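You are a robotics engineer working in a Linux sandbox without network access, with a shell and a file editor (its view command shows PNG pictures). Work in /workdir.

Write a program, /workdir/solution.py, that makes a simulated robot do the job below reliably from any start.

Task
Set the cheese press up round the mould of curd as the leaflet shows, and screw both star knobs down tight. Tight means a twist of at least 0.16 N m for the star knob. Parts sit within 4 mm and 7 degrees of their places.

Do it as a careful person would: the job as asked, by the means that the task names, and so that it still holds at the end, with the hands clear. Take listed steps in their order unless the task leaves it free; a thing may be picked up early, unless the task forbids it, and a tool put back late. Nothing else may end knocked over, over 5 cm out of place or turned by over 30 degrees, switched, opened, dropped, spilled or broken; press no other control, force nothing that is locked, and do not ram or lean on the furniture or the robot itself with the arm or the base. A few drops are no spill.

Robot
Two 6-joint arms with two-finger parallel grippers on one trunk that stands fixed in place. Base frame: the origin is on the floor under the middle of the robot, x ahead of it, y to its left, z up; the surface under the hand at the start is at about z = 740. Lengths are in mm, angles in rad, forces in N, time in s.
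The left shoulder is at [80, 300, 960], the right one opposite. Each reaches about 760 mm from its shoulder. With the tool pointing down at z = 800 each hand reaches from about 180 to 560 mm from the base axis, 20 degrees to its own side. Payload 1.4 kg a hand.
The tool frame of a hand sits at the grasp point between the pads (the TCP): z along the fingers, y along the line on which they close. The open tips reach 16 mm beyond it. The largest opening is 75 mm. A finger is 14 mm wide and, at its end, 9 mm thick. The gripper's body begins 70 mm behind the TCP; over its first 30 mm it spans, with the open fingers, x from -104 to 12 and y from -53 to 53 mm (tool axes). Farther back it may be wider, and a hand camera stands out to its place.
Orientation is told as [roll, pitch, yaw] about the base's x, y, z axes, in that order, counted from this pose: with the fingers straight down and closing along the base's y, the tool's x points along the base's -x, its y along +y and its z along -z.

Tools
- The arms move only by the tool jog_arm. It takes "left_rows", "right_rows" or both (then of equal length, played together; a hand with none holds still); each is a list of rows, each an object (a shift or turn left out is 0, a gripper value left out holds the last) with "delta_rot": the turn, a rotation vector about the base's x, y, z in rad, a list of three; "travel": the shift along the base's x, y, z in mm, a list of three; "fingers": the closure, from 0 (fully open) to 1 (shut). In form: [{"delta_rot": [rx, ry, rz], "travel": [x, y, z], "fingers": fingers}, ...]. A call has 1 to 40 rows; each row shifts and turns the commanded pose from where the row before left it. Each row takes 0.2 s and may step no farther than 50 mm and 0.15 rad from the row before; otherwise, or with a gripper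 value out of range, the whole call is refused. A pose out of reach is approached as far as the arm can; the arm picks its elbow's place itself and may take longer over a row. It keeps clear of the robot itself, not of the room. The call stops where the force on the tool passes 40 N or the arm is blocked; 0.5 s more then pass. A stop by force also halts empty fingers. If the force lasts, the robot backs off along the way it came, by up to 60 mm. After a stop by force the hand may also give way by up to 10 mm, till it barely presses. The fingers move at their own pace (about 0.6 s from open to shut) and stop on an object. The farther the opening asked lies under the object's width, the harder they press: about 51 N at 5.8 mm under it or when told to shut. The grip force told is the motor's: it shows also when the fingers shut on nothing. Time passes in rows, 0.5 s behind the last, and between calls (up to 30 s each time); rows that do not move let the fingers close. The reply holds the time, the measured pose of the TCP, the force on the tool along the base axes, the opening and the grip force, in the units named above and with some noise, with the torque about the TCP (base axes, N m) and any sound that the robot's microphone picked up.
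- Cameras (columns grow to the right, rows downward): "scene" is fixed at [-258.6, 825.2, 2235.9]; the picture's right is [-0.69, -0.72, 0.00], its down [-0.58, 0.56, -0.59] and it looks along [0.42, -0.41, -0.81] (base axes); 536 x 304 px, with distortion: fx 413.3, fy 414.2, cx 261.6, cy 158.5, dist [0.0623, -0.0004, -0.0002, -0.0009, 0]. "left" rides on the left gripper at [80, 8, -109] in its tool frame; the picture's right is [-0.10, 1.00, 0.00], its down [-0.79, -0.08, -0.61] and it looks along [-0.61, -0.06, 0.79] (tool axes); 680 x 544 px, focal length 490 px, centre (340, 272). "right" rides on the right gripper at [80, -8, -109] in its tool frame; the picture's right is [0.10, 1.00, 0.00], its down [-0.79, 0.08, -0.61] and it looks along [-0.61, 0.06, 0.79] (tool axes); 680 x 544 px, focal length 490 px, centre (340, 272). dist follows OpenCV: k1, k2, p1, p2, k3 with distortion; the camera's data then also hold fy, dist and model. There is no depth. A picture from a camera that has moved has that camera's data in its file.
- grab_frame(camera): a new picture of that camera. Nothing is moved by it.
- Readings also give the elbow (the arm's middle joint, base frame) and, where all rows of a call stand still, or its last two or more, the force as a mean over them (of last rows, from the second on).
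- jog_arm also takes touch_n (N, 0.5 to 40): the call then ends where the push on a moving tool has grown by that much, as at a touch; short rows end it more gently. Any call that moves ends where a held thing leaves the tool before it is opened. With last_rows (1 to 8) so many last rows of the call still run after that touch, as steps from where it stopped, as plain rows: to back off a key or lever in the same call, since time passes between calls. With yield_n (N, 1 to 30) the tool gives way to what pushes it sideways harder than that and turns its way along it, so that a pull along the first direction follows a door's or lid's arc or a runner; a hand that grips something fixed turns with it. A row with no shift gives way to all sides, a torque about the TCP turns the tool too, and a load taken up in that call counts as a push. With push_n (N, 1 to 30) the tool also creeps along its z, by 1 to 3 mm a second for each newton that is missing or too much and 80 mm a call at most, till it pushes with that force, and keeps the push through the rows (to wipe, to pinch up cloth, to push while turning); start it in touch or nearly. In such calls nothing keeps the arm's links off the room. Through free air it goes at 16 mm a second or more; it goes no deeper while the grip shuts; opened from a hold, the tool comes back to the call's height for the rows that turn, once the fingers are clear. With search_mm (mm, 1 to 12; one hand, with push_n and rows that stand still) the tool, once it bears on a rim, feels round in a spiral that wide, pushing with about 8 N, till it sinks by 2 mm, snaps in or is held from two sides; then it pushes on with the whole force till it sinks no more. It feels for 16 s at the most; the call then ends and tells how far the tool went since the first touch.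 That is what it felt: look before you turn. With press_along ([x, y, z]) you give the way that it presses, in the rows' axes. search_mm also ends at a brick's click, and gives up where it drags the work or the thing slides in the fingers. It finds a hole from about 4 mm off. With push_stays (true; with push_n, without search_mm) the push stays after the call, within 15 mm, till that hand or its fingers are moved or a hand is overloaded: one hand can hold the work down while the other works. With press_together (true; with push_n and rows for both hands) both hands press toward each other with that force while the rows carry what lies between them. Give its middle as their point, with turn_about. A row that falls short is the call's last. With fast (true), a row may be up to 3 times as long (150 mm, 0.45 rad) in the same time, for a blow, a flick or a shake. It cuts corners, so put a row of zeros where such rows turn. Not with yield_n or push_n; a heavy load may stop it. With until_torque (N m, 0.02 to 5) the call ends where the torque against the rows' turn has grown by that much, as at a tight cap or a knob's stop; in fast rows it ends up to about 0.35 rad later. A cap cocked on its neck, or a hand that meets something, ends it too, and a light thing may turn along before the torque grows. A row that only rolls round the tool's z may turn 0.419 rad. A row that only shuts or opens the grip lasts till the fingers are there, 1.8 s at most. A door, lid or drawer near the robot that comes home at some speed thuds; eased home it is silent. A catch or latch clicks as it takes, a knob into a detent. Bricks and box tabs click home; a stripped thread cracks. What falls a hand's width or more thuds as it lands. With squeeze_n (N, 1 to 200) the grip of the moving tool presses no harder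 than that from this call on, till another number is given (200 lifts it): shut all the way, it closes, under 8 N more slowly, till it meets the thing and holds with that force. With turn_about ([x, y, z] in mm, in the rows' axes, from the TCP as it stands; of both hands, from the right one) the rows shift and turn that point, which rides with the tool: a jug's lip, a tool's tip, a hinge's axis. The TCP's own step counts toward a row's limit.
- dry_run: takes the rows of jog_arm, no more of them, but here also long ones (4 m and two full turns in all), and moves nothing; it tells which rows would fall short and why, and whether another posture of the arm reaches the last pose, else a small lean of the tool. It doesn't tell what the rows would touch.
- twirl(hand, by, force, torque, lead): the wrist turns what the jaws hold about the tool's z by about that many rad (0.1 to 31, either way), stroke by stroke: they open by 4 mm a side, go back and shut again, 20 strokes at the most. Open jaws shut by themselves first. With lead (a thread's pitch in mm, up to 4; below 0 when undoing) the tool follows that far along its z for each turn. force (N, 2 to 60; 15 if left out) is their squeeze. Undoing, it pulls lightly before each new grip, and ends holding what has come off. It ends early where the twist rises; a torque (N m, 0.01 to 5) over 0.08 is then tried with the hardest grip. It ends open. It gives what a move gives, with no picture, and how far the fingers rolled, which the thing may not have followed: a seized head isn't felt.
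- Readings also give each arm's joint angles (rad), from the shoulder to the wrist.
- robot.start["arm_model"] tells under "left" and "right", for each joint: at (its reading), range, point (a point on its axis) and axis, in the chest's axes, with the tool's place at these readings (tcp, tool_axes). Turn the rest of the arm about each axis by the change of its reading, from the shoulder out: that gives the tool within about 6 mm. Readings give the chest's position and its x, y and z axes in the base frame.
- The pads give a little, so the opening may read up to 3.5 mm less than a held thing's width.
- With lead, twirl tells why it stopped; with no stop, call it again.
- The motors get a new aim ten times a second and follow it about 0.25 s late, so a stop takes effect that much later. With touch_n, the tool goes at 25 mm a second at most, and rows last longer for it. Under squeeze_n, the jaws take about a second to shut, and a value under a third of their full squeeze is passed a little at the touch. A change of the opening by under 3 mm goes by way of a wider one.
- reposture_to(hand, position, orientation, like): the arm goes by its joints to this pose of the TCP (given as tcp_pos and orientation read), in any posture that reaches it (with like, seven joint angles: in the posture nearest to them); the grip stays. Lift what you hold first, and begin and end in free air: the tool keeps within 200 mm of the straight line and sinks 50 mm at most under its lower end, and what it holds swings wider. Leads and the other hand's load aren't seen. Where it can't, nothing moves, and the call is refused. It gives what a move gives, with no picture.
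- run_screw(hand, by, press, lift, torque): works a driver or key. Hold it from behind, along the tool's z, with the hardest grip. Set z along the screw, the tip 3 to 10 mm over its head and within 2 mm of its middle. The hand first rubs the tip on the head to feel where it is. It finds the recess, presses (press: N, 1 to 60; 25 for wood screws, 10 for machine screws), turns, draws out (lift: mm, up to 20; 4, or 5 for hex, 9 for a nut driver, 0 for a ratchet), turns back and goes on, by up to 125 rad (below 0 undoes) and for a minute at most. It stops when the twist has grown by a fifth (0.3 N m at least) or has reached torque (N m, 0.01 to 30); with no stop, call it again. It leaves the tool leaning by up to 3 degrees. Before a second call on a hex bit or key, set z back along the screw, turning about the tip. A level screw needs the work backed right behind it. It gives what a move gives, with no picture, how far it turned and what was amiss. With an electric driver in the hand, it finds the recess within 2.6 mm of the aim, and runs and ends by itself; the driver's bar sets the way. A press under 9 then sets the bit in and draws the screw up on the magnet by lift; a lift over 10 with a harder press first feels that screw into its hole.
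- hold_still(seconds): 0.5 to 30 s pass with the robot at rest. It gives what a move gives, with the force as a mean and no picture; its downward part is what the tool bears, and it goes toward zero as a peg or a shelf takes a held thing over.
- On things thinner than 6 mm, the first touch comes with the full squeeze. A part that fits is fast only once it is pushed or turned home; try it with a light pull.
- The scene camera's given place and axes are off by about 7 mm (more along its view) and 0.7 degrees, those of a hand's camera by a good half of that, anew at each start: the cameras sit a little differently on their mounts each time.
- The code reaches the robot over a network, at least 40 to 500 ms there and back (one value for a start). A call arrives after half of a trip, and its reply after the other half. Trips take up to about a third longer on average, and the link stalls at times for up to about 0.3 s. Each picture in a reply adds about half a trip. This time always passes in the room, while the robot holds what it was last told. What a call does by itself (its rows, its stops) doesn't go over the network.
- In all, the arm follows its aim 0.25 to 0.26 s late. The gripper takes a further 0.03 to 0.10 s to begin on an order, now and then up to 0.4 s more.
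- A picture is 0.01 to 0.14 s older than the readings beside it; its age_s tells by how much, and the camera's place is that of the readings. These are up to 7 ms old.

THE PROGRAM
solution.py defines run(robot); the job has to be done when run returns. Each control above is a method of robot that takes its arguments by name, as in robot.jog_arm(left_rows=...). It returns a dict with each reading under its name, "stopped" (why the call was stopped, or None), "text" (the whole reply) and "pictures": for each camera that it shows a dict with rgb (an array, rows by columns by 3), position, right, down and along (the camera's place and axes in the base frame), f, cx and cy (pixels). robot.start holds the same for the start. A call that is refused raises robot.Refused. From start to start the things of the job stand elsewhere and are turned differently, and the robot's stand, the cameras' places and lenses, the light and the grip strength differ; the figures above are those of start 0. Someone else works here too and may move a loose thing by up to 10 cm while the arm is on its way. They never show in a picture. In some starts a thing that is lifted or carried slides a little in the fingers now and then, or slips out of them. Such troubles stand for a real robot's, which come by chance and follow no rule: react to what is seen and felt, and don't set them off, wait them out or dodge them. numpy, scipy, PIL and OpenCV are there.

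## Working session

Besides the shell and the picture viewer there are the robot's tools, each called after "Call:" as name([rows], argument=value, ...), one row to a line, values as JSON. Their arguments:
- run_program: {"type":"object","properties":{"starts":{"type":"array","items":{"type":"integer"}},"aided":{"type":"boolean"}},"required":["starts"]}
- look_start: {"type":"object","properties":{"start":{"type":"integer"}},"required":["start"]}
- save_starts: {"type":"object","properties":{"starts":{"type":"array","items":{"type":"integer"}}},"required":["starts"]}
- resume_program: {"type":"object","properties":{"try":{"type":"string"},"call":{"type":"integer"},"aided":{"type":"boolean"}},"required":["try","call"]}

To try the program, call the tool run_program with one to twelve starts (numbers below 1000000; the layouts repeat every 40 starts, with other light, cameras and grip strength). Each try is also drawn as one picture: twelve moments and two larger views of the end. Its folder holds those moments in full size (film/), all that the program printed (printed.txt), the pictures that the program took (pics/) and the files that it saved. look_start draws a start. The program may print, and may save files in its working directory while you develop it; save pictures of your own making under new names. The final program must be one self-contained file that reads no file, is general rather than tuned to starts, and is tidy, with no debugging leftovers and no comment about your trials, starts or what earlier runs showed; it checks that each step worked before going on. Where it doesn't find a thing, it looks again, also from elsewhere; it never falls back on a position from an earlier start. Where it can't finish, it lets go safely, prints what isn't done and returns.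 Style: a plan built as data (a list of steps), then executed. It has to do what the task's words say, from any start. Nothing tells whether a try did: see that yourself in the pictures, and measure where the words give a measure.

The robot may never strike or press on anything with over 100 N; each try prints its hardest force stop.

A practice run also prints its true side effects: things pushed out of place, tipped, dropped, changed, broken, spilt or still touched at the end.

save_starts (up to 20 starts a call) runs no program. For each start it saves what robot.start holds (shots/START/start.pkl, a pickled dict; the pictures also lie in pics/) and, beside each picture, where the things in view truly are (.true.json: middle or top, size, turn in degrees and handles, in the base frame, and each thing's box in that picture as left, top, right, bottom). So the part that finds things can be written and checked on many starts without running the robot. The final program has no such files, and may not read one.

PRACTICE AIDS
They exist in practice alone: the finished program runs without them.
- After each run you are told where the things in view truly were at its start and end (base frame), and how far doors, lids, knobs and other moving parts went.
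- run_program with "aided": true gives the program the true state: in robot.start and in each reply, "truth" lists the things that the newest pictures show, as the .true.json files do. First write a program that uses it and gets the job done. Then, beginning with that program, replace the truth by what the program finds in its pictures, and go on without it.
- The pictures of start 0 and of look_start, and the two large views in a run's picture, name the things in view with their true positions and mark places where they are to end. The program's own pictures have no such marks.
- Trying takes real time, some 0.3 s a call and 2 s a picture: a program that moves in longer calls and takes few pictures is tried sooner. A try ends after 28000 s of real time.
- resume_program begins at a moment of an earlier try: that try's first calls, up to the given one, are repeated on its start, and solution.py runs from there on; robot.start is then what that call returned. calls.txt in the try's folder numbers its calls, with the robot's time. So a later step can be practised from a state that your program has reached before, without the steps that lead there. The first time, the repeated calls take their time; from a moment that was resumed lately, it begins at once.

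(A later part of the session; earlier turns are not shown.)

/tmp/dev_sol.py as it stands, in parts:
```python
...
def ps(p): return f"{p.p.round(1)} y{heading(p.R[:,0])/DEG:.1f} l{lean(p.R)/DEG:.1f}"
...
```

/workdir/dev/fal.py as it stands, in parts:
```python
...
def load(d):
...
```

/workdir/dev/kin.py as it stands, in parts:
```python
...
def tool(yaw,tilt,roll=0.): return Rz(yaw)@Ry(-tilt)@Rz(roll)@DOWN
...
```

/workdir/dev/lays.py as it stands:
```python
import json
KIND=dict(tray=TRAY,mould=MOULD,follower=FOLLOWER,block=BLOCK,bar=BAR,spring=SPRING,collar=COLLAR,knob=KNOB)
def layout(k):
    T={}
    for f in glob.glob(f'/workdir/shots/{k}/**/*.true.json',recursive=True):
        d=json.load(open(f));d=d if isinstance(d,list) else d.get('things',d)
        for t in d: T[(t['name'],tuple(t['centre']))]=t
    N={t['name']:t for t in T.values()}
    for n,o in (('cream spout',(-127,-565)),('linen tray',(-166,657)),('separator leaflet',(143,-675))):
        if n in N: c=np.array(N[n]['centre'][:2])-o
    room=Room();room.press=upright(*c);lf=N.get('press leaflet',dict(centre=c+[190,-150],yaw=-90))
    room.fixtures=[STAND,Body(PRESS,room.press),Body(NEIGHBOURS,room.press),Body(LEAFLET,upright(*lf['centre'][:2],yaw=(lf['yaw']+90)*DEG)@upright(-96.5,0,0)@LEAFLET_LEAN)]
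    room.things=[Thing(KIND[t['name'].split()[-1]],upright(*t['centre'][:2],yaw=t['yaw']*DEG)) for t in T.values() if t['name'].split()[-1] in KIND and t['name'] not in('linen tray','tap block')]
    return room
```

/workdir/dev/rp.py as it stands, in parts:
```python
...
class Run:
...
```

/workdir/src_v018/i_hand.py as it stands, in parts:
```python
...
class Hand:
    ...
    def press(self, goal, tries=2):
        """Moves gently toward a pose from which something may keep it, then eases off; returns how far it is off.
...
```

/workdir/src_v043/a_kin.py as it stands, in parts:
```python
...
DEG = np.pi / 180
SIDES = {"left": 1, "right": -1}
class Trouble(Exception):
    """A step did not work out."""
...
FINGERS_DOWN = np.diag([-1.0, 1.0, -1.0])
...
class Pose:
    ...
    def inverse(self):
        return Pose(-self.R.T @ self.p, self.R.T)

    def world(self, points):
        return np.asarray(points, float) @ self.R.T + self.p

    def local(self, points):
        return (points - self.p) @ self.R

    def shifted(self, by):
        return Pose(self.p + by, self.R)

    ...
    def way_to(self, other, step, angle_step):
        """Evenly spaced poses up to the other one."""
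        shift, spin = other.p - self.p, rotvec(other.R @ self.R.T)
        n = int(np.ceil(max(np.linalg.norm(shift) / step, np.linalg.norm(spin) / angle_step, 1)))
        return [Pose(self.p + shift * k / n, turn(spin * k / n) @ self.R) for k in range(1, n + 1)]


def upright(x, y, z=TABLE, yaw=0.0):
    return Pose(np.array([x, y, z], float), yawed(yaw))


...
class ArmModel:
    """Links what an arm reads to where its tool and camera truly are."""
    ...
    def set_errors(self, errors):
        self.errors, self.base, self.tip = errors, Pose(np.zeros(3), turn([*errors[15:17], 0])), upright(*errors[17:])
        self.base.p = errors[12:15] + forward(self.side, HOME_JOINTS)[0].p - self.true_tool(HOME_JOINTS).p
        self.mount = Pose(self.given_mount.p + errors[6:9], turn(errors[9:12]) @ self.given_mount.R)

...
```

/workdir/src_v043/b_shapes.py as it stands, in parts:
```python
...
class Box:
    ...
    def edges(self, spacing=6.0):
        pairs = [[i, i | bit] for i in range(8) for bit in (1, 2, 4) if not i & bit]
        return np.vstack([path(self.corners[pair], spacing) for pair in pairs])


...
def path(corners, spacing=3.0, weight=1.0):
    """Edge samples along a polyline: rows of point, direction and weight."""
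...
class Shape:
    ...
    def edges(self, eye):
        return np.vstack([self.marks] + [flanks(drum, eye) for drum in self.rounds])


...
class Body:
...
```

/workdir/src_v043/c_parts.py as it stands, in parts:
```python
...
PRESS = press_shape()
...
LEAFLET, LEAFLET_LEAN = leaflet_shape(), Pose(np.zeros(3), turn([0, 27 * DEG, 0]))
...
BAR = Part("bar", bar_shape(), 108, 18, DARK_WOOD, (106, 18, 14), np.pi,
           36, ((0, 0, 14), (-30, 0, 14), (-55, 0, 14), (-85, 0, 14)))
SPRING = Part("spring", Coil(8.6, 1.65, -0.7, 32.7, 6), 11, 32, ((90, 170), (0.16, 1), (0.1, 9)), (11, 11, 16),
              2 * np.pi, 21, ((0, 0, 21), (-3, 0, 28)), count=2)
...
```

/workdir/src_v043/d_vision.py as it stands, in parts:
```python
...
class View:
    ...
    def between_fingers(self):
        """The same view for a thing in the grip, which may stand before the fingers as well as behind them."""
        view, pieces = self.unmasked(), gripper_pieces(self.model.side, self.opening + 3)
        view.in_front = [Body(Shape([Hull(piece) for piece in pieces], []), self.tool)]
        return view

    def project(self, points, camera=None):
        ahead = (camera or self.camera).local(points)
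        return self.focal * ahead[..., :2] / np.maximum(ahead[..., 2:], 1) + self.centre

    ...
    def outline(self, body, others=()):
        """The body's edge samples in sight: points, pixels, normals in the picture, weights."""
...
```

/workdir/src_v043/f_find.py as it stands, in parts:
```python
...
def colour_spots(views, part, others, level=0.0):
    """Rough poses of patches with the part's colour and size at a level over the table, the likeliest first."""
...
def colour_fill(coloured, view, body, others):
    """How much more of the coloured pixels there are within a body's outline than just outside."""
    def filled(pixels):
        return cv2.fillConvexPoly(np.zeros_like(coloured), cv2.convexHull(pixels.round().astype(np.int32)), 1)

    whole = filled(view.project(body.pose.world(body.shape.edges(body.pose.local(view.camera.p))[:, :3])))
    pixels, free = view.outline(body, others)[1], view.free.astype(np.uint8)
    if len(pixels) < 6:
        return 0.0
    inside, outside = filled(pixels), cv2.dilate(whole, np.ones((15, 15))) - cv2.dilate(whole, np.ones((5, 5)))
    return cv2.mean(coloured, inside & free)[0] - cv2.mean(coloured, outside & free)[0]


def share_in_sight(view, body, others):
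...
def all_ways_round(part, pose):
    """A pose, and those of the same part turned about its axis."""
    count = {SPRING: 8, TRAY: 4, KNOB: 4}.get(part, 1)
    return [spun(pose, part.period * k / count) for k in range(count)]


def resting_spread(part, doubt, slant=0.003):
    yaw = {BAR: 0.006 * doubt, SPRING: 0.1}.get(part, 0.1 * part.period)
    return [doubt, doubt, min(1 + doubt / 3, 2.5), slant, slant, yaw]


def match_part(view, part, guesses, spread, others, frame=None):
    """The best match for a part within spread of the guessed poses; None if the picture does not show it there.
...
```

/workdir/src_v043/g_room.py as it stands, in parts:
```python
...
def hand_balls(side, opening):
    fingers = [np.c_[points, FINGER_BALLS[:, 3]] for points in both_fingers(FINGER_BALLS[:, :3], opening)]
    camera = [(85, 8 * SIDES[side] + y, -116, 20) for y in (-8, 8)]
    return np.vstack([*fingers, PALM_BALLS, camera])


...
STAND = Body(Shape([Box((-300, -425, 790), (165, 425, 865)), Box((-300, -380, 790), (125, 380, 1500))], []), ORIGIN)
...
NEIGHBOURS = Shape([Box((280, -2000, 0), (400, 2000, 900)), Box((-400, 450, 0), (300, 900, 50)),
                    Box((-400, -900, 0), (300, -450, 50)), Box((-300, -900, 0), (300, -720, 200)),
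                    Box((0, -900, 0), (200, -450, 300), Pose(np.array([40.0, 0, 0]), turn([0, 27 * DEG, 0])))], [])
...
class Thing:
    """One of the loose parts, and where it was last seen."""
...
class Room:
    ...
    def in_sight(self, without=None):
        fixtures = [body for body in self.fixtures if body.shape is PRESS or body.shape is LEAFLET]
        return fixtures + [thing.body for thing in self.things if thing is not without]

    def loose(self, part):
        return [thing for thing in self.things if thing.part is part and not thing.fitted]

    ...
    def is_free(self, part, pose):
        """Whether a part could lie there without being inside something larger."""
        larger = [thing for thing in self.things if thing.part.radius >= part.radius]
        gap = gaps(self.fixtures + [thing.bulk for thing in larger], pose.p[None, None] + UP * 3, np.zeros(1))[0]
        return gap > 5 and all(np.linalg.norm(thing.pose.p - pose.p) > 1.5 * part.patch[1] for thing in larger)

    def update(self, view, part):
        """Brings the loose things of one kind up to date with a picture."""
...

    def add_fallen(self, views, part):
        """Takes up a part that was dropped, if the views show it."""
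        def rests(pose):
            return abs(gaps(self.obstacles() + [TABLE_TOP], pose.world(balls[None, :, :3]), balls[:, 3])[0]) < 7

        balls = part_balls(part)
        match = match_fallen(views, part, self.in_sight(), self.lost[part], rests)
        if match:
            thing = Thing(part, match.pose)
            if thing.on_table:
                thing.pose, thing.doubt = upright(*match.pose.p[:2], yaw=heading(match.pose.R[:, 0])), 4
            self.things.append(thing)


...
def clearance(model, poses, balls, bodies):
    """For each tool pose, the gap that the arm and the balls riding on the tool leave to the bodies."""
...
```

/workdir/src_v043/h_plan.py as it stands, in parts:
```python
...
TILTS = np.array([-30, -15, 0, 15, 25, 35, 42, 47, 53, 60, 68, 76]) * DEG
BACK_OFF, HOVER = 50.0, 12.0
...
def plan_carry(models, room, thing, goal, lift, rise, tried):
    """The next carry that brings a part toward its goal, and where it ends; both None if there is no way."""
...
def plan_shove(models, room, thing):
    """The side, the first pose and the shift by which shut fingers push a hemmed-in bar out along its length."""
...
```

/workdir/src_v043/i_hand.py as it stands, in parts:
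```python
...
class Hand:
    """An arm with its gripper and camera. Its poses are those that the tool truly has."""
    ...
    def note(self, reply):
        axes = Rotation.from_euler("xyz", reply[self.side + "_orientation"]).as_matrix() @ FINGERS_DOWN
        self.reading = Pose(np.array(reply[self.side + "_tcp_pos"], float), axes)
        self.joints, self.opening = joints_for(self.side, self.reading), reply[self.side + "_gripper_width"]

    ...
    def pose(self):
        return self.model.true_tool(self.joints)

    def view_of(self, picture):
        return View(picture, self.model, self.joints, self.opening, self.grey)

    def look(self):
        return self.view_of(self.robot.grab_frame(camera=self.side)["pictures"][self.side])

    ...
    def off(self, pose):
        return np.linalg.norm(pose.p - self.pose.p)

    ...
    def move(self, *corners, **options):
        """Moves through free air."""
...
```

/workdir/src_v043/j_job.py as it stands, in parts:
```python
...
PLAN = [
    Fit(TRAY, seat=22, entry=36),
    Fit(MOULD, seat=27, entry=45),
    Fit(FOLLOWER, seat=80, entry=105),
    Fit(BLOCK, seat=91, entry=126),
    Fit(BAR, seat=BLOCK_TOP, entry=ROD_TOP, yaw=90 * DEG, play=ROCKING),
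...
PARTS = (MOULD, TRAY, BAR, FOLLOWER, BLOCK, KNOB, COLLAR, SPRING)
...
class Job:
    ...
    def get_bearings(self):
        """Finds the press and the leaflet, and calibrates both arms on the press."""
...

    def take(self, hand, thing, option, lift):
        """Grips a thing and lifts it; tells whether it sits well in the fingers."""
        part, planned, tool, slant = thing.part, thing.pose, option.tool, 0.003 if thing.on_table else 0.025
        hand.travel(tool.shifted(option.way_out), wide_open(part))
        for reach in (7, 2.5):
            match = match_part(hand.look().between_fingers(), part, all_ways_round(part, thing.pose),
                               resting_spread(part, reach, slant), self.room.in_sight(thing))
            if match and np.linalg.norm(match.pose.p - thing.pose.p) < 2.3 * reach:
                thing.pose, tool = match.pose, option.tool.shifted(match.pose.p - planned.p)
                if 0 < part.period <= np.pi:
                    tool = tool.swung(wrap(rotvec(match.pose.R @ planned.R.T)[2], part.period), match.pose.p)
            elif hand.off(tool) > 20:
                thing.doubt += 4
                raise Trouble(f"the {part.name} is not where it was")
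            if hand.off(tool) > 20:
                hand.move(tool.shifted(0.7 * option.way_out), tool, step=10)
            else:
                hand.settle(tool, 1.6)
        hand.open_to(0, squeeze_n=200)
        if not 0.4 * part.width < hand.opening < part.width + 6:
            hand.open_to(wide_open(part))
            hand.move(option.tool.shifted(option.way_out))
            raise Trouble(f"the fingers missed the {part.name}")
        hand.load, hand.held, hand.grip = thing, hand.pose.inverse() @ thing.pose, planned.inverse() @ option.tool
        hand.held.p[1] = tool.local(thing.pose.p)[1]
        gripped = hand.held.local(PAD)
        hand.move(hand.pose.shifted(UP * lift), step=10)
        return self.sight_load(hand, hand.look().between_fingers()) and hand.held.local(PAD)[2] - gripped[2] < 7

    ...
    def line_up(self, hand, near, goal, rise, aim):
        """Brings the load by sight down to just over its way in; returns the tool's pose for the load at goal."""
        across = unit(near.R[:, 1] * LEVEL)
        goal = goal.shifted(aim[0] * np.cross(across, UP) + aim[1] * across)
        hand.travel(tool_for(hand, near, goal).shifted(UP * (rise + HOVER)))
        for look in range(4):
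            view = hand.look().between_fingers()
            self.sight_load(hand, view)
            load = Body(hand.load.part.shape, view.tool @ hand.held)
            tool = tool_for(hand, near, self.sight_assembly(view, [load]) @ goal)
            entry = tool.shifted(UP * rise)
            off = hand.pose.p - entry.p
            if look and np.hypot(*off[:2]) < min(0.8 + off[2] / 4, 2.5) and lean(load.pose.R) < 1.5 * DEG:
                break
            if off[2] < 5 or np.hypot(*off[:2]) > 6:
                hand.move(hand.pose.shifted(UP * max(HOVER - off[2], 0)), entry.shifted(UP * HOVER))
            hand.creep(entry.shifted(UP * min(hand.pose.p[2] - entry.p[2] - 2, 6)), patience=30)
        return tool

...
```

```bash
cd /workdir && export OMP_NUM_THREADS=1 && cat > dev/rep43.py <<'EOF'
from fal import *
import json
class Pics:
    Refused=KeyError
    def __init__(s,d):
        s.F=[f for f in sorted(glob.glob(d+'/pics/*.json'),key=lambda f:int(f.split('/')[-1].split('_')[0])) if 'scene' not in f]
        P={f.split('_')[-1][:-5]:s.pic(f) for f in s.F[:2]};s.F=s.F[2:];s.start=dict(pictures=P)
        for sd in SIDES: s.start.update(s.read(sd,P[sd]))
    def pic(s,f): return dict(json.load(open(f)),rgb=np.array(Image.open(f[:-4]+'png').convert('RGB')))
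    def read(s,sd,p,w=75):
        T=Pose(np.array(p['position']),Rotation.from_matrix(np.array([p['right'],p['down'],p['along']]).T).as_matrix())@ArmModel(sd).given_mount.inverse()
        return {sd+'_tcp_pos':T.p,sd+'_orientation':Rotation.from_matrix(T.R@FINGERS_DOWN.T).as_euler('xyz'),sd+'_gripper_width':w}
    def view(s,job,f,w=75):
        sd=f.split('_')[-1][:-5];p=s.pic(f);h=job.hands[sd];h.note(s.read(sd,p,w));v=h.view_of(p);v.rgb=p['rgb'];v.tag=f.split('/')[-1];return v
def bearings(d):
    R=Pics(d);job=Job(R);it=iter(R.F)
    Hand.move=Hand.park=lambda *a,**k:None
    Hand.look_at=lambda h,*a,**k:R.view(job,next(it))
    old=job.scan
    def scan(v):
        old(v);print(v.tag,' '.join(f"{t.part.name.split()[-1][:4]}({t.pose.p[0]:.0f},{t.pose.p[1]:.0f})~{t.doubt:.0f}" for t in job.room.things),flush=True)
    job.scan=scan;job.get_bearings();return R,job,it
if __name__=='__main__':
    R,job,it=bearings(sys.argv[1])
    for k in range(11): job.scan(R.view(job,next(it)))
    room=job.room
    pickle.dump(dict(press=(room.press.p,room.press.R),leaf=(room.fixtures[3].pose.p,room.fixtures[3].pose.R),things=[(t.part.name,(t.pose.p,t.pose.R),t.doubt,t.fitted) for t in room.things],hands={sd:(0,h.model.errors,h.grey) for sd,h in job.hands.items()}),open('/tmp/st328.pkl','wb'))
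EOF
cd dev; time python rep43.py /workdir/runs/043_start328
```

```text
006_left.json bar(390,9)~9 knob(512,-170)~5 coll(401,-200)~4
011_left.json knob(512,-170)~5 coll(401,-200)~4 bar(390,9)~9
016_left.json knob(510,-171)~5 coll(401,-200)~4 bar(390,9)~9
023_right.json knob(512,-170)~4 coll(401,-200)~4 tray(413,222)~32 bar(390,9)~9
028_right.json knob(512,-168)~4 coll(401,-200)~4 tray(408,226)~4 bar(390,9)~9
033_right.json knob(510,-168)~3 coll(398,-198)~3 tray(408,226)~4 bar(389,12)~8 knob(472,-296)~3 spri(545,-350)~3
036_right.json knob(510,-168)~3 coll(398,-198)~3 tray(408,226)~4 knob(472,-296)~3 spri(545,-350)~3 bar(389,12)~8
038_right.json knob(510,-168)~3 coll(398,-198)~3 tray(408,226)~4 knob(472,-296)~3 spri(545,-350)~3 bar(389,12)~8
041_right.json knob(510,-166)~4 coll(397,-197)~3 tray(408,226)~4 knob(472,-296)~3 spri(544,-350)~3 bar(389,12)~8 coll(371,-289)~6
044_right.json knob(512,-168)~4 coll(397,-197)~3 tray(408,226)~4 knob(472,-296)~3 spri(544,-350)~3 bar(390,11)~3 coll(371,-289)~6
048_left.json knob(512,-168)~4 coll(397,-197)~3 tray(408,226)~4 knob(472,-296)~3 spri(544,-350)~3 bar(390,11)~3 moul(662,198)~8 foll(714,369)~17 coll(371,-289)~6 spri(334,109)~6
050_left.json knob(512,-168)~4 coll(397,-197)~3 tray(408,226)~4 knob(472,-296)~3 spri(544,-350)~3 bar(390,11)~3 moul(660,200)~3 foll(712,369)~4 coll(371,-289)~6 spri(334,109)~6
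053_left.json knob(512,-168)~4 coll(397,-197)~3 tray(408,226)~4 knob(472,-296)~3 spri(544,-350)~3 bar(390,11)~3 moul(660,200)~3 foll(712,367)~3 coll(371,-289)~6 spri(334,109)~6
055_left.json knob(512,-168)~4 coll(397,-197)~3 tray(408,226)~4 knob(472,-296)~3 spri(544,-350)~3 bar(390,11)~3 moul(660,200)~3 foll(712,367)~3 bloc(379,388)~3 coll(371,-289)~6 spri(334,109)~6
058_left.json knob(512,-168)~4 coll(397,-197)~3 tray(408,226)~4 knob(472,-296)~3 spri(544,-350)~3 bar(389,9)~3 moul(660,200)~3 foll(712,367)~3 bloc(379,388)~3 spri(334,110)~6 coll(371,-289)~6
060_left.json knob(512,-168)~4 coll(397,-197)~3 tray(409,223)~3 knob(472,-296)~3 spri(544,-350)~3 bar(389,9)~3 moul(660,200)~3 foll(712,367)~3 bloc(379,388)~3 spri(334,110)~3 coll(371,-289)~6
real	0m47.986s
user	0m47.428s
sys	0m1.978s
```

```bash
cd /workdir/dev && export OMP_NUM_THREADS=1 && cat > rep43b.py <<'EOF'
from rep43 import *
d='/workdir/runs/043_start328';R=Pics(d);job=Job(R);st=pickle.load(open('/tmp/st328.pkl','rb'));room=job.room
room.press=P=Pose(*st['press']);room.fixtures=[STAND,Body(PRESS,P),Body(NEIGHBOURS,P),Body(LEAFLET,Pose(*st['leaf']))]
room.things=[Thing([p for p in PARTS if p.name==nm][0],Pose(*p),dd,f) for nm,p,dd,f in st['things']]
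for sd,h in job.hands.items(): h.model.set_errors(st['hands'][sd][1])
def show(v): print(v.tag,v.tool.p.round(),' '.join(f"{t.part.name.split()[-1][:4]}({t.pose.p[0]:.0f},{t.pose.p[1]:.0f})~{t.doubt:.0f}" for t in room.things if not t.fitted),flush=True)
for step,n in zip(PLAN[:4],('099_left','133_left','166_left',None)):
    th=room.loose(step.part)[0];th.pose=P@upright(0,0,step.seat);th.fitted=True
    if n: v=R.view(job,f'{d}/pics/{n}.json');job.scan(v);show(v)
v=R.view(job,f'{d}/pics/200_left.json');job.scan(v);show(v)
bar=room.loose(BAR)[0];step=PLAN[4];goal=P@upright(0,0,step.seat,step.yaw)
c,e=plan_carry(job.models,room,bar,goal,27,step.rise+HOVER,[]);print(c.manner,c.cost,c.take.cost,c.take.tool.p,c.take.way_out,e is goal)
sp=[Body(SPRING.bulk,upright(335,110))];M=job.models['left'];B=hand_balls('left',60)
print('planned',clearance(M,[c.take.tool.shifted(c.take.way_out*s) for s in np.linspace(0,1,11)],B,sp))
V=[R.view(job,f'{d}/pics/{n}_left.json',60) for n in (200,204,206,211)]
for v in V: print(v.tag,ps(v.tool),clearance(M,[v.tool],B,sp))
print(clearance(M,V[1].tool.way_to(V[2].tool,5,1),B,sp))
EOF
python rep43b.py; sed -n 195,215p ../runs/043_start328/calls.txt
```

```text
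099_left.json [580. 206. 904.] knob(512,-168)~4 coll(397,-197)~3 knob(472,-296)~3 spri(544,-350)~3 bar(389,9)~3 moul(659,197)~3 foll(712,367)~3 bloc(379,388)~3 spri(334,110)~3 coll(371,-289)~6
133_left.json [619. 349. 868.] knob(512,-168)~4 coll(397,-197)~3 knob(472,-296)~3 spri(544,-350)~3 bar(389,9)~3 foll(712,368)~2 bloc(379,388)~3 spri(334,110)~3 coll(371,-289)~6
166_left.json [355. 374. 888.] knob(512,-168)~4 coll(397,-197)~3 knob(472,-296)~3 spri(544,-350)~3 bar(389,9)~3 bloc(379,388)~2 spri(334,110)~3 coll(371,-289)~6
200_left.json [339.  45. 948.] knob(511,-172)~4 coll(397,-197)~3 knob(472,-296)~3 spri(544,-350)~3 bar(389,9)~3 spri(334,110)~3 coll(371,-289)~6
('left', (-55, 0, 14), np.float64(0.2617993877991494)) 2.2193655345451346 1.3437747931797077 [383.87  66.85 760.89] [-1.23 12.86 48.3 ] False
planned [26.08 26.56 26.59 26.63 26.82 26.61 26.55 25.83 26.08 27.25 29.25]
200_left.json [339.1  44.9 947.7] y138.9 l174.7 [30.]
204_left.json [383.1  78.5 811.8] y95.4 l164.8 [30.]
206_left.json [384.3  67.4 760.3] y95.3 l165.0 [25.54]
211_left.json [379.5  68.4 785.5] y95.6 l165.6 [30.]
[29.84 28.16 27.21 27.09 27.67 27.26 27.12 26.87 26.49 26.32 25.54]
195 335.7 s jog_arm
196 337.4 s jog_arm
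197 340.2 s jog_arm
198 341.5 s jog_arm
199 341.6 s grab_frame
200 345.7 s jog_arm
201 346.8 s jog_arm
202 346.9 s grab_frame
203 349.5 s jog_arm
204 350.7 s jog_arm
205 351.9 s jog_arm
206 351.9 s grab_frame
207 354.6 s jog_arm
208 355.8 s jog_arm
209 357.0 s jog_arm
210 358.1 s jog_arm
211 359.3 s jog_arm
212 360.3 s jog_arm
213 360.4 s grab_frame
214 365.1 s jog_arm
215 366.1 s jog_arm
```

```bash
cd /workdir && python - <<'EOF'
import cv2,numpy as np
I=[cv2.imread(f'runs/043_start328/pics/{n}_left.png')[::-1,::-1] for n in (200,204,206,211)]
cv2.imwrite('/tmp/m.png',np.vstack([np.hstack(I[:2]),np.hstack(I[2:])]))
EOF
```

```text
(no output)
```

View /tmp/m.png

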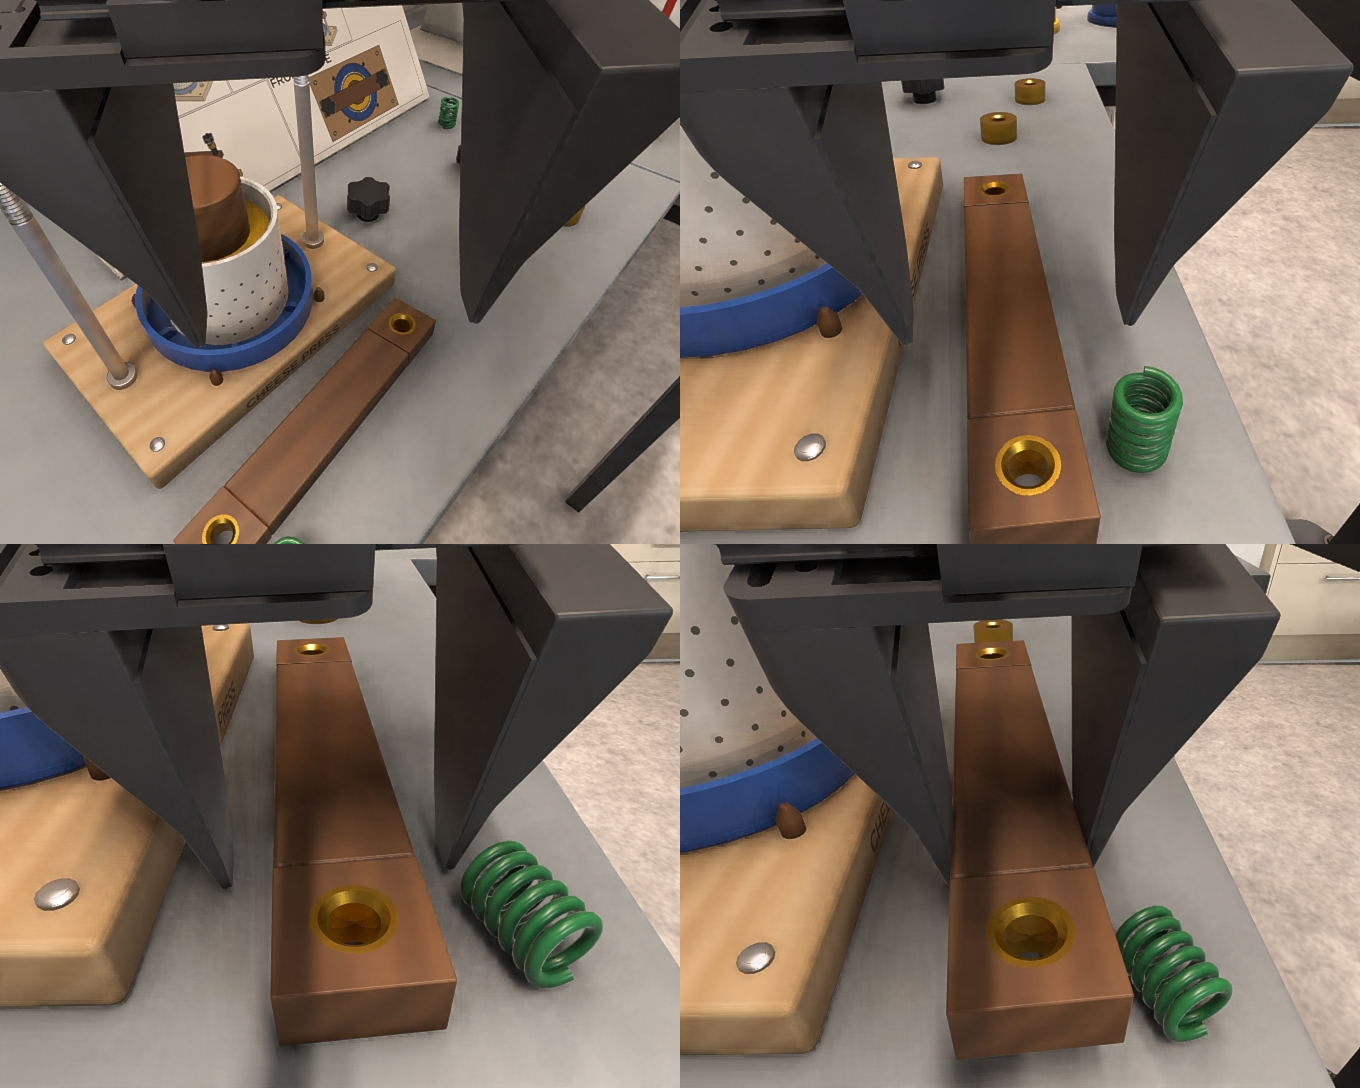

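```bash
cd /workdir/dev && export OMP_NUM_THREADS=1 && cat >> rep43b.py <<'EOF'
for v in V[:2]:
    print(v.tag,'old top projects at',np.array([679,543])-v.project(np.array([[335,110,772.]]))[0])
    print([ps(s) for s in colour_spots([v],SPRING,[])])
    m=match_part(v,SPRING,all_ways_round(SPRING,upright(345,75)),resting_spread(SPRING,7),[]);print(m and (ps(m.pose),m.score))
import time
t=time.time();job.scan(V[1]);show(V[1]);print(time.time()-t)
EOF
python rep43b.py | tail -9
```

```text
[29.84 28.16 27.21 27.09 27.67 27.26 27.12 26.87 26.49 26.32 25.54]
200_left.json old top projects at [252.12 623.74]
[]
None
204_left.json old top projects at [526.16 479.04]
['[342.  74. 740.] y0.0 l0.0']
('[343.9  81.  740.1] y-135.0 l0.0', 0.8680236375693119)
204_left.json [383.  78. 812.] knob(511,-172)~4 coll(400,-200)~3 knob(472,-296)~3 spri(544,-350)~3 bar(390,9)~2 coll(371,-289)~6 spri(344,81)~2
2.0097415447235107
```

```bash
cd /workdir; for f in runs/0{1[3-9],2[0-9],30,32,39,43}_*/printed.txt; do grep -H "slipped out" $f; done | sed 's/While trying to [^:]*: //' | cut -c6-100; echo; for f in runs/0{1[3-9],2[0-9],30,32,39,43}_*/printed.txt; do grep -h "slid in\|not where" $f | sort -u; done | sed 's/While trying to [^:]*: //' | sort | uniq -c; cat dev/rp.py; cat dev/lie.py
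```

```text
017_start92/printed.txt:the collar slipped out of the right hand.
024_start124/printed.txt:the collar slipped out of the right hand.
025_start150/printed.txt:the collar slipped out of the right hand.
030_start215/printed.txt:the collar slipped out of the right hand.
030_start237/printed.txt:the collar slipped out of the right hand.
032_start246/printed.txt:the mould slipped out of the left hand.
032_start246/printed.txt:the pusher block slipped out of the left hand.
032_start249/printed.txt:the whey tray slipped out of the right hand.
032_start261/printed.txt:the mould slipped out of the left hand.
032_start261/printed.txt:the collar slipped out of the right hand.
032_start264/printed.txt:the collar slipped out of the right hand.
032_start264/printed.txt:the collar slipped out of the right hand.
039_start284/printed.txt:the mould slipped out of the left hand.
039_start284/printed.txt:the collar slipped out of the right hand.
039_start296/printed.txt:the whey tray slipped out of the left hand.
039_start299/printed.txt:the bar slipped out of the right hand.
039_start299/printed.txt:the bar slipped out of the right hand.
043_start322/printed.txt:the collar slipped out of the left hand.

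      6 the bar is not where it was.
      7 the collar is not where it was.
      4 the follower is not where it was.
      3 the mould has slid in the fingers.
     16 the mould is not where it was.
      2 the pusher block has slid in the fingers.
      5 the spring is not where it was.
      2 the star knob has slid in the fingers.
      7 the star knob is not where it was.
      1 the whey tray has slid in the fingers.
      7 the whey tray is not where it was.
"""offline access to a run: from rp import *; R=Run('008'); R.view(53)"""
from fin import *
from PIL import Image
import os
class Run:
    def __init__(s,d):
        s.d=d if '/' in d else sorted(glob.glob(f'/workdir/runs/{d}*'))[-1];s.L=pickle.load(open(s.d+'/log.pkl','rb'))
        S=[pickle.load(open(f,'rb')) for f in glob.glob(s.d+'/state*.pkl')];g={}
        exec([l for l in open(s.d+'/solution.py') if l.startswith('RESUME=')][0],g);s.n0=0
        if g['RESUME']: S.append(pickle.loads(g['RESUME']));s.n0=S[-1]['n']
        s.S=S=sorted(S,key=lambda x:x['n'])
        own=[i+s.n0 for i,e in enumerate(s.L) if e[0]=='grab_frame'];F=sorted(glob.glob(s.d+'/pics/*.png'),key=lambda f:int(f.split('/')[-1].split('_')[0]))
        s.files=dict(zip(own[::-1],F[::-1]));s.M={};s.grey={}
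        if S:
            st=S[0]
            s.press=s.press0=Pose(*st['press'])
            for sd,(q,e,g) in st['hands'].items(): s.M[sd]=ArmModel(sd);s.M[sd].set_errors(np.r_[e,np.zeros(20-len(e))]);s.grey[sd]=g
            if len(e)<20: s.recal()
    def recal(s):
        f=s.d+'/recal.pkl'
        if not os.path.exists(f):
            S=[]
            for sd in SIDES:
                ns=[n for n in sorted(s.files) if s.L[n][1]['camera']==sd and n<24];k=0
                for n in ns:
                    v=s.view(n);x=sight_press(v,s.press)
                    if x and k<5: S.append(x);k+=1
                S+=[x for x in (sight_fingers(s.view(n)) for n in ns[:3]) if x][:2]
            p,ms=calibrate(list(s.M.values()),S,s.press);pickle.dump((p.p,p.R,{sd:m.errors for sd,m in s.M.items()}),open(f,'wb'))
        p,R,E=pickle.load(open(f,'rb'));s.press=Pose(p,R)
        for sd in SIDES: s.M[sd].set_errors(E[sd])
    def room(s,n):
        st=[x for x in s.S if x['n']<=n][-1];r=Room();r.press=s.press
        r.fixtures=[STAND,Body(PRESS,r.press),Body(NEIGHBOURS,r.press),Body(LEAFLET,Pose(*st['leaf']))]
        r.things=[Thing([p for p in PARTS if p.name==nm][0],s.press@s.press0.inverse()@Pose(*p),d,f) for nm,p,d,f in st['things']];return r
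    def reply(s,n): return next(e[2] for e in s.L[n-s.n0::-1] if 'left_tcp_pos' in e[2])
    def joints(s,n,sd): return joints_for(sd,reading(s.reply(n),sd))
    def view(s,n):
        e=s.L[n-s.n0];sd=e[1]['camera'];r=s.reply(n);pic=dict(e[2]['pictures'][sd],rgb=np.array(Image.open(s.files[n]).convert('RGB')))
        v=View(pic,s.M[sd],s.joints(n,sd),r[sd+'_gripper_width'],s.grey[sd]);v.rgb=pic['rgb'];return v
def ps(p): return f"{p.p.round(1)} y{heading(p.R[:,0])/DEG:.1f} l{lean(p.R)/DEG:.1f}"
from fal import *
R,job,view=load('/workdir/runs/035_start267');room=job.room;P=room.press
room.fixtures+= [Body(NEIGHBOURS,P)]
for part,slant,z,step in ((KNOB,50,8,PLAN[9]),(KNOB,65,10,PLAN[9]),(SPRING,90,10.3,PLAN[5]),(COLLAR,90,14.4,PLAN[7]),(BLOCK,90,25.7,PLAN[3])):
    res=[]
    for h in range(0,360,45):
        pose=Pose(P.world([-100,-250,z]),yawed(h*DEG)@turn([0,slant*DEG,0])@yawed(30*DEG))
        th=Thing(part,pose);room.things=[th];goal=P@upright(*step.at,step.seat)
        c,e=plan_carry(job.models,room,th,goal,27,step.rise+HOVER,[])
        res.append('-' if not c else f"{'D' if e is goal else 'S'}{c.manner[2]/DEG:.0f}")
    print(part.name,slant,res,flush=True)
```

```bash
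cd /workdir && export OMP_NUM_THREADS=1 && sed -n 60,85p src/d_vision.py && PYTHONPATH=. python - <<'EOF'
from dev.ed import sub
sub('src/g_room.py',
('''    def add_fallen(self, views, part):
''','''    def intruder(self, view, in_the_way):
        """A loose thing that a view shows at a new place which is in the way; None if there is none."""
        for part in dict.fromkeys(thing.part for thing in self.things if not thing.fitted):
            for spot in colour_spots([view], part, self.in_sight()):
                if self.is_free(part, spot) and in_the_way(Body(part.bulk, spot)):
                    match = match_part(view, part, all_ways_round(part, spot), resting_spread(part, 7), self.in_sight())
                    if match and self.is_free(part, match.pose):
                        return Thing(part, match.pose, 3)
        return None

    def add_fallen(self, views, part):
'''))
sub('src/j_job.py',
('''    def take(self, hand, thing, option, lift):
''','''    def check_way(self, hand, view, tool):
        """Makes sure that nothing has been moved to where the open fingers are about to go."""
        poses, balls = [*hand.pose.way_to(tool, 10, 1), tool], hand_balls(hand.side, hand.opening)
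        intruder = self.room.intruder(view, lambda body: clearance(hand.model, poses, balls, [body]).min() < 15)
        if intruder:
            self.room.things.append(intruder)
            raise Trouble(f"a {intruder.part.name} has come into the way")

    def take(self, hand, thing, option, lift):
'''),
('''            match = match_part(hand.look().between_fingers(), part, all_ways_round(part, thing.pose),
                               resting_spread(part, reach, slant), self.room.in_sight(thing))
''','''            view = hand.look().between_fingers()
            match = match_part(view, part, all_ways_round(part, thing.pose), resting_spread(part, reach, slant),
                               self.room.in_sight(thing))
'''),
('''            if hand.off(tool) > 20:
                hand.move(tool.shifted(0.7''','''            if hand.off(tool) > 20:
                self.check_way(hand, view, tool)
                hand.move(tool.shifted(0.7'''))
EOF
```

```text
    def unmasked(self):
        view = copy(self)
        view.free = np.ones_like(self.free)
        return view

    def between_fingers(self):
        """The same view for a thing in the grip, which may stand before the fingers as well as behind them."""
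        view, pieces = self.unmasked(), gripper_pieces(self.model.side, self.opening + 3)
        view.in_front = [Body(Shape([Hull(piece) for piece in pieces], []), self.tool)]
        return view

    def project(self, points, camera=None):
        ahead = (camera or self.camera).local(points)
        return self.focal * ahead[..., :2] / np.maximum(ahead[..., 2:], 1) + self.centre

    def on_level(self, pixels, z):
        """Where the rays of these pixels meet the height z."""
        flat = (np.asarray(pixels, float) - self.centre) / self.focal
        rays = np.concatenate([flat, np.ones_like(flat[..., :1])], axis=-1) @ self.camera.R.T
        return self.camera.p + rays * (z - self.camera.p[2]) / np.minimum(rays[..., 2:], -1e-3)

    def shows(self, points, others=()):
        seen = sample(self.free, self.project(points)) > 0.99
        for body in (*others, *self.in_front):
            seen &= ~body.hides(self.camera.p, points)
        return seen
```

```bash
cd /workdir && export OMP_NUM_THREADS=1 && PYTHONPATH=. python - <<'EOF'
from dev.ed import sub
sub('src/j_job.py',
('''            view = hand.look().between_fingers()
            match = match_part(view, part, all_ways_round(part, thing.pose), resting_spread(part, reach, slant),
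                               self.room.in_sight(thing))
''','''            view = hand.look()
            match = match_part(view.between_fingers(), part, all_ways_round(part, thing.pose),
                               resting_spread(part, reach, slant), self.room.in_sight(thing))
'''))
EOF
cd dev; head -9 rep43b.py > rep43c.py; cat >> rep43c.py <<'EOF'
    if n: v=R.view(job,f'{d}/pics/{n}.json')
v=R.view(job,f'{d}/pics/204_left.json',60);h=job.hands['left'];bar=room.loose(BAR)[0]
tool=R.view(job,f'{d}/pics/206_left.json',60).tool;v=R.view(job,f'{d}/pics/204_left.json',60)
t=time.time()
try: job.check_way(h,v,tool);print('free')
except Trouble as e: print(e,time.time()-t);show(v)
step=PLAN[4];goal=P@upright(0,0,step.seat,step.yaw)
c,e=plan_carry(job.models,room,bar,goal,27,step.rise+HOVER,[('left',(-55,0,14),TILTS[3])]);print(c and (c.manner,c.cost,c.take.cost,c.take.tool.p,c.take.way_out,e is goal))
print(plan_shove(job.models,room,bar))
EOF
python rep43c.py
cat > intr.py <<'EOF'
from rp import *
import re
N=0
for d in sorted(glob.glob('/workdir/runs/0[23][0-9]_*'))[::-1][int(sys.argv[1])::2]:
    if not os.path.exists(d+'/state10.pkl'): continue
    R=Run(d);L=open(d+'/lines.txt').read().split('\n');prev=None;res=[]
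    for l in L:
        if ' plan ' in l: prev=l
        x=re.search(r'\[(\d+)\]  match (.*?) \[(.*?)\] y(\S+)',l)
        if x and prev and 'REJ' not in l:
            prev=None;n=int(x[1]);room=R.room(n);v=R.view(n);p=np.array(x[3].split(),float)
            th=min((t for t in room.things if t.part.name==x[2] and not t.fitted),key=lambda t:np.linalg.norm(t.pose.p-p),default=None)
            if not th: continue
            th.pose=upright(*p,float(x[4])*DEG);N+=1
            it=room.intruder(v,lambda b:np.linalg.norm(b.pose.p-p)<150)
            if it: res.append((n,x[2],it.part.name,it.pose.p.round().tolist(),round(np.linalg.norm(it.pose.p-p))))
    print(d[-12:],N,res,flush=True)
EOF
(timeout 420 python intr.py 0 > /tmp/i0.txt 2>&1 & timeout 420 python intr.py 1 > /tmp/i1.txt 2>&1; wait); cat /tmp/i0.txt /tmp/i1.txt
```

```text
099_left.json [580. 206. 904.] knob(512,-168)~4 coll(397,-197)~3 knob(472,-296)~3 spri(544,-350)~3 bar(389,9)~3 moul(659,197)~3 foll(712,367)~3 bloc(379,388)~3 spri(334,110)~3 coll(371,-289)~6
133_left.json [619. 349. 868.] knob(512,-168)~4 coll(397,-197)~3 knob(472,-296)~3 spri(544,-350)~3 bar(389,9)~3 foll(712,368)~2 bloc(379,388)~3 spri(334,110)~3 coll(371,-289)~6
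166_left.json [355. 374. 888.] knob(512,-168)~4 coll(397,-197)~3 knob(472,-296)~3 spri(544,-350)~3 bar(389,9)~3 bloc(379,388)~2 spri(334,110)~3 coll(371,-289)~6
a spring has come into the way 1.8301231861114502
204_left.json [383.  78. 812.] knob(512,-168)~4 coll(397,-197)~3 knob(472,-296)~3 spri(544,-350)~3 bar(389,9)~3 spri(334,110)~3 coll(371,-289)~6 spri(344,81)~3
(('left', (-30, 0, 14), np.float64(0.7330382858376184)), np.float64(3.372434122138324), np.float64(1.9727681743539405), array([385.94,  44.6 , 758.91]), array([-3.13, 33.29, 37.17]), False)
('left', Pose(p=array([ 396.47, -120.56,  761.46]), R=array([[-0.82, -0.09,  0.57],
       [-0.08,  1.  ,  0.05],
       [-0.57,  0.  , -0.82]])), array([-7.42, 79.66,  0.03]))
030_start235 11 []
030_start228 22 [(231, 'spring', 'collar', [292.0, -371.0, 743.0], 131)]
030_start222 33 [(180, 'bar', 'spring', [356.0, -193.0, 745.0], 143)]
030_start215 46 []
030_start209 57 [(207, 'spring', 'collar', [371.0, -391.0, 738.0], 72)]
030_start198 69 []
026_start192 81 [(195, 'bar', 'spring', [321.0, -107.0, 742.0], 54)]
026_start186 92 []
026_start178 104 [(175, 'bar', 'bar', [436.0, 77.0, 740.0], 119)]
026_start170 115 []
026_start163 126 []
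025_start156 137 [(192, 'spring', 'collar', [473.0, -92.0, 737.0], 120)]
025_start152 149 [(384, 'collar', 'star knob', [353.0, -291.0, 740.0], 69)]
025_start149 161 []
025_start144 171 []
025_start139 182 [(47, 'whey tray', 'pusher block', [359.0, 356.0, 740.0], 102)]
025_start137 193 []
024_start143 204 []
024_start134 214 []
024_start131 226 [(207, 'bar', 'spring', [287.0, -202.0, 745.0], 109), (237, 'spring', 'collar', [273.0, -313.0, 740.0], 70)]
024_start128 238 [(169, 'bar', 'bar', [402.0, -106.0, 740.0], 116), (277, 'collar', 'collar', [374.0, -296.0, 737.0], 99)]
024_start125 249 []
024_start122 260 []
022_start119 271 [(168, 'bar', 'spring', [332.0, -55.0, 743.0], 53)]
022_start111 283 [(167, 'bar', 'spring', [399.0, -177.0, 744.0], 138)]
022_start105 294 [(186, 'spring', 'spring', [466.0, -99.0, 744.0], 21)]
030_start237 14 []
030_start231 27 []
030_start224 37 []
030_start219 48 []
030_start214 58 []
030_start207 70 []
026_start189 81 []
026_start181 94 [(429, 'collar', 'collar', [396.0, -441.0, 741.0], 69)]
026_start171 105 [(176, 'bar', 'spring', [287.0, -201.0, 745.0], 108), (271, 'collar', 'star knob', [300.0, -429.0, 744.0], 121)]
026_start166 116 []
026_start161 129 []
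025_start158 142 []
025_start154 153 []
025_start150 165 [(210, 'spring', 'collar', [372.0, -272.0, 740.0], 56)]
025_start146 179 []
025_start142 190 [(163, 'bar', 'spring', [355.0, -186.0, 745.0], 136)]
025_start138 206 [(351, 'spring', 'spring', [474.0, -308.0, 742.0], 133)]
024_start153 219 [(177, 'bar', 'spring', [276.0, -92.0, 741.0], 139)]
024_start136 230 []
024_start133 242 [(167, 'bar', 'bar', [434.0, 179.0, 740.0], 125)]
024_start130 253 []
024_start127 264 [(143, 'pusher block', 'star knob', [279.0, 231.0, 739.0], 109), (329, 'collar', 'star knob', [366.0, -353.0, 739.0], 78)]
024_start124 276 [(162, 'bar', 'spring', [277.0, 56.0, 744.0], 122)]
022_start115 287 [(182, 'bar', 'spring', [263.0, 47.0, 742.0], 41)]
022_start108 298 [(224, 'spring', 'collar', [291.0, -374.0, 743.0], 133)]
022_start100 309 []
```

```bash
cd /workdir/dev && export OMP_NUM_THREADS=1 && cat > intr2.py <<'EOF'
from rp import *
import re
exec(open('/workdir/dev/lays.py').read())
for l in open('/tmp/i0.txt').readlines()+open('/tmp/i1.txt').readlines():
    tag,_,res=l.split(' ',2);res=eval(res)
    if not res: continue
    R=Run('/workdir/runs/'+tag);T=layout(int(tag.split('start')[1])%40)
    for n,target,kind,p,dist in res:
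        room=R.room(n);v=R.view(n)
        near=min((t for t in T.things if t.part.name==kind),key=lambda t:np.linalg.norm(t.pose.p-p))
        print(tag,n,target,kind,p,dist,'true off %.0f'%np.linalg.norm((near.pose.p-p)[:2]),'known',[(t.pose.p[:2].round().tolist(),round(t.doubt)) for t in room.things if t.part.name==kind])
EOF
python intr2.py
```

```text
030_start228 231 spring collar [292.0, -371.0, 743.0] 131 true off 4 known [([317.0, -180.0], 4)]
030_start222 180 bar spring [356.0, -193.0, 745.0] 143 true off 48 known [([357.0, -238.0], 4), ([444.0, -128.0], 3)]
030_start209 207 spring collar [371.0, -391.0, 738.0] 72 true off 4 known [([486.0, -276.0], 3)]
026_start192 195 bar spring [321.0, -107.0, 742.0] 54 true off 22 known [([320.0, -84.0], 3), ([529.0, -381.0], 3)]
026_start178 175 bar bar [436.0, 77.0, 740.0] 119 true off 116 known [([427.0, -41.0], 3)]
025_start156 192 spring collar [473.0, -92.0, 737.0] 120 true off 31 known [([450.0, -115.0], 4), ([350.0, -288.0], 3)]
025_start152 384 collar star knob [353.0, -291.0, 740.0] 69 true off 14 known [([461.0, -359.0], 3)]
025_start139 47 whey tray pusher block [359.0, 356.0, 740.0] 102 true off 42 known [([384.0, 392.0], 3)]
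024_start131 207 bar spring [287.0, -202.0, 745.0] 109 true off 42 known [([290.0, -244.0], 4), ([344.0, -258.0], 4)]
024_start131 237 spring collar [273.0, -313.0, 740.0] 70 true off 5 known [([484.0, -402.0], 4)]
024_start128 169 bar bar [402.0, -106.0, 740.0] 116 true off 117 known [([390.0, 8.0], 3)]
024_start128 277 collar collar [374.0, -296.0, 737.0] 99 true off 7 known [([398.0, -200.0], 3)]
022_start119 168 bar spring [332.0, -55.0, 743.0] 53 true off 16 known [([326.0, -40.0], 3), ([539.0, -242.0], 6)]
022_start111 167 bar spring [399.0, -177.0, 744.0] 138 true off 21 known [([402.0, -196.0], 4), ([474.0, -382.0], 3)]
022_start105 186 spring spring [466.0, -99.0, 744.0] 21 true off 20 known [([465.0, -80.0], 3), ([416.0, -279.0], 3)]
026_start181 429 collar collar [396.0, -441.0, 741.0] 69 true off 2 known [([434.0, -383.0], 5)]
026_start171 176 bar spring [287.0, -201.0, 745.0] 108 true off 43 known [([288.0, -245.0], 4), ([341.0, -259.0], 4)]
026_start171 271 collar star knob [300.0, -429.0, 744.0] 121 true off 36 known [([378.0, -371.0], 2)]
025_start150 210 spring collar [372.0, -272.0, 740.0] 56 true off 1 known [([487.0, -166.0], 3)]
025_start142 163 bar spring [355.0, -186.0, 745.0] 136 true off 55 known [([354.0, -240.0], 4), ([444.0, -128.0], 3)]
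025_start138 351 spring spring [474.0, -308.0, 742.0] 133 true off 39 known [([431.0, -182.0], 4), ([494.0, -344.0], 3)]
024_start153 177 bar spring [276.0, -92.0, 741.0] 139 true off 22 known [([275.0, -112.0], 3), ([346.0, -289.0], 3)]
024_start133 167 bar bar [434.0, 179.0, 740.0] 125 true off 124 known [([438.0, 55.0], 3)]
024_start127 143 pusher block star knob [279.0, 231.0, 739.0] 109 true off 589 known [([454.0, -446.0], 3)]
024_start127 329 collar star knob [366.0, -353.0, 739.0] 78 true off 2 known [([453.0, -444.0], 2)]
024_start124 162 bar spring [277.0, 56.0, 744.0] 122 true off 38 known [([390.0, -223.0], 3), ([271.0, 94.0], 8)]
022_start115 182 bar spring [263.0, 47.0, 742.0] 41 true off 22 known [([258.0, 25.0], 3), ([478.0, -241.0], 3)]
022_start108 224 spring collar [291.0, -374.0, 743.0] 133 true off 3 known [([317.0, -180.0], 4)]
```

```bash
cd /workdir && export OMP_NUM_THREADS=1 && PYTHONPATH=. python - <<'EOF'
from dev.ed import sub
sub('src/d_vision.py',
('''    def between_fingers(self):
''','''    def hull_of(self, body):
        """The convex outline of a body in the picture."""
        points = body.pose.world(body.shape.edges(body.pose.local(self.camera.p))[:, :3])
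        return cv2.convexHull(self.project(points).round().astype(np.int32))

    def without(self, bodies):
        """The same view with the pixels of these bodies masked as well."""
        view, covered = copy(self), np.zeros(self.free.shape, np.uint8)
        for body in bodies:
            cv2.fillConvexPoly(covered, self.hull_of(body), 1)
        view.free = self.free * (1 - cv2.dilate(covered, np.ones((13, 13), np.uint8)))
        return view

    def between_fingers(self):
'''))
sub('src/f_find.py',
('''    def filled(pixels):
        return cv2.fillConvexPoly(np.zeros_like(coloured), cv2.convexHull(pixels.round().astype(np.int32)), 1)

    whole = filled(view.project(body.pose.world(body.shape.edges(body.pose.local(view.camera.p))[:, :3])))
    pixels, free = view.outline(body, others)[1], view.free.astype(np.uint8)
    if len(pixels) < 6:
        return 0.0
    inside, outside = filled(pixels), cv2.dilate(whole, np.ones((15, 15))) - cv2.dilate(whole, np.ones((5, 5)))
''','''    pixels, free = view.outline(body, others)[1], view.free.astype(np.uint8)
    if len(pixels) < 6:
        return 0.0
    inside, whole = (cv2.fillConvexPoly(np.zeros_like(coloured), hull, 1)
                     for hull in (cv2.convexHull(pixels.round().astype(np.int32)), view.hull_of(body)))
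    outside = cv2.dilate(whole, np.ones((15, 15))) - cv2.dilate(whole, np.ones((5, 5)))
'''))
sub('src/g_room.py',
('''        for part in dict.fromkeys(thing.part for thing in self.things if not thing.fitted):
''','''        view = view.without(thing.body for thing in self.things)
        for part in dict.fromkeys(thing.part for thing in self.things if not thing.fitted):
'''))
EOF
cd dev; python rep43c.py | tail -6; cp /tmp/i0.txt /tmp/j0.txt; cp /tmp/i1.txt /tmp/j1.txt
(timeout 420 python intr.py 0 > /tmp/i0.txt 2>&1 & timeout 420 python intr.py 1 > /tmp/i1.txt 2>&1; wait); tail -qn1 /tmp/i0.txt /tmp/i1.txt; python intr2.py
```

```text
a spring has come into the way 1.4697115421295166
204_left.json [383.  78. 812.] knob(512,-168)~4 coll(397,-197)~3 knob(472,-296)~3 spri(544,-350)~3 bar(389,9)~3 spri(334,110)~3 coll(371,-289)~6 spri(344,81)~3
(('left', (-30, 0, 14), np.float64(0.7330382858376184)), np.float64(3.372434122138324), np.float64(1.9727681743539405), array([385.94,  44.6 , 758.91]), array([-3.13, 33.29, 37.17]), False)
('left', Pose(p=array([ 396.47, -120.56,  761.46]), R=array([[-0.82, -0.09,  0.57],
       [-0.08,  1.  ,  0.05],
       [-0.57,  0.  , -0.82]])), array([-7.42, 79.66,  0.03]))
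022_start105 294 []
022_start100 309 []
030_start228 231 spring collar [292.0, -371.0, 743.0] 131 true off 4 known [([317.0, -180.0], 4)]
030_start209 207 spring collar [371.0, -391.0, 738.0] 72 true off 4 known [([486.0, -276.0], 3)]
026_start163 256 spring star knob [180.0, -135.0, 740.0] 111 true off 236 known [([398.0, -227.0], 3), ([467.0, -220.0], 3)]
025_start152 384 collar star knob [353.0, -291.0, 740.0] 69 true off 14 known [([461.0, -359.0], 3)]
025_start137 201 spring star knob [199.0, -171.0, 740.0] 110 true off 184 known [([473.0, -136.0], 4), ([383.0, -171.0], 4)]
024_start131 237 spring collar [273.0, -313.0, 740.0] 70 true off 5 known [([484.0, -402.0], 4)]
024_start128 277 collar collar [374.0, -296.0, 737.0] 99 true off 7 known [([398.0, -200.0], 3)]
026_start181 429 collar collar [396.0, -441.0, 741.0] 69 true off 2 known [([434.0, -383.0], 5)]
026_start171 271 collar star knob [300.0, -429.0, 744.0] 121 true off 36 known [([378.0, -371.0], 2)]
025_start150 210 spring collar [372.0, -272.0, 740.0] 56 true off 1 known [([487.0, -166.0], 3)]
024_start127 143 pusher block star knob [279.0, 231.0, 739.0] 109 true off 589 known [([454.0, -446.0], 3)]
024_start127 329 collar star knob [366.0, -353.0, 739.0] 77 true off 2 known [([453.0, -444.0], 2)]
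022_start108 224 spring collar [291.0, -374.0, 743.0] 133 true off 3 known [([317.0, -180.0], 4)]
```

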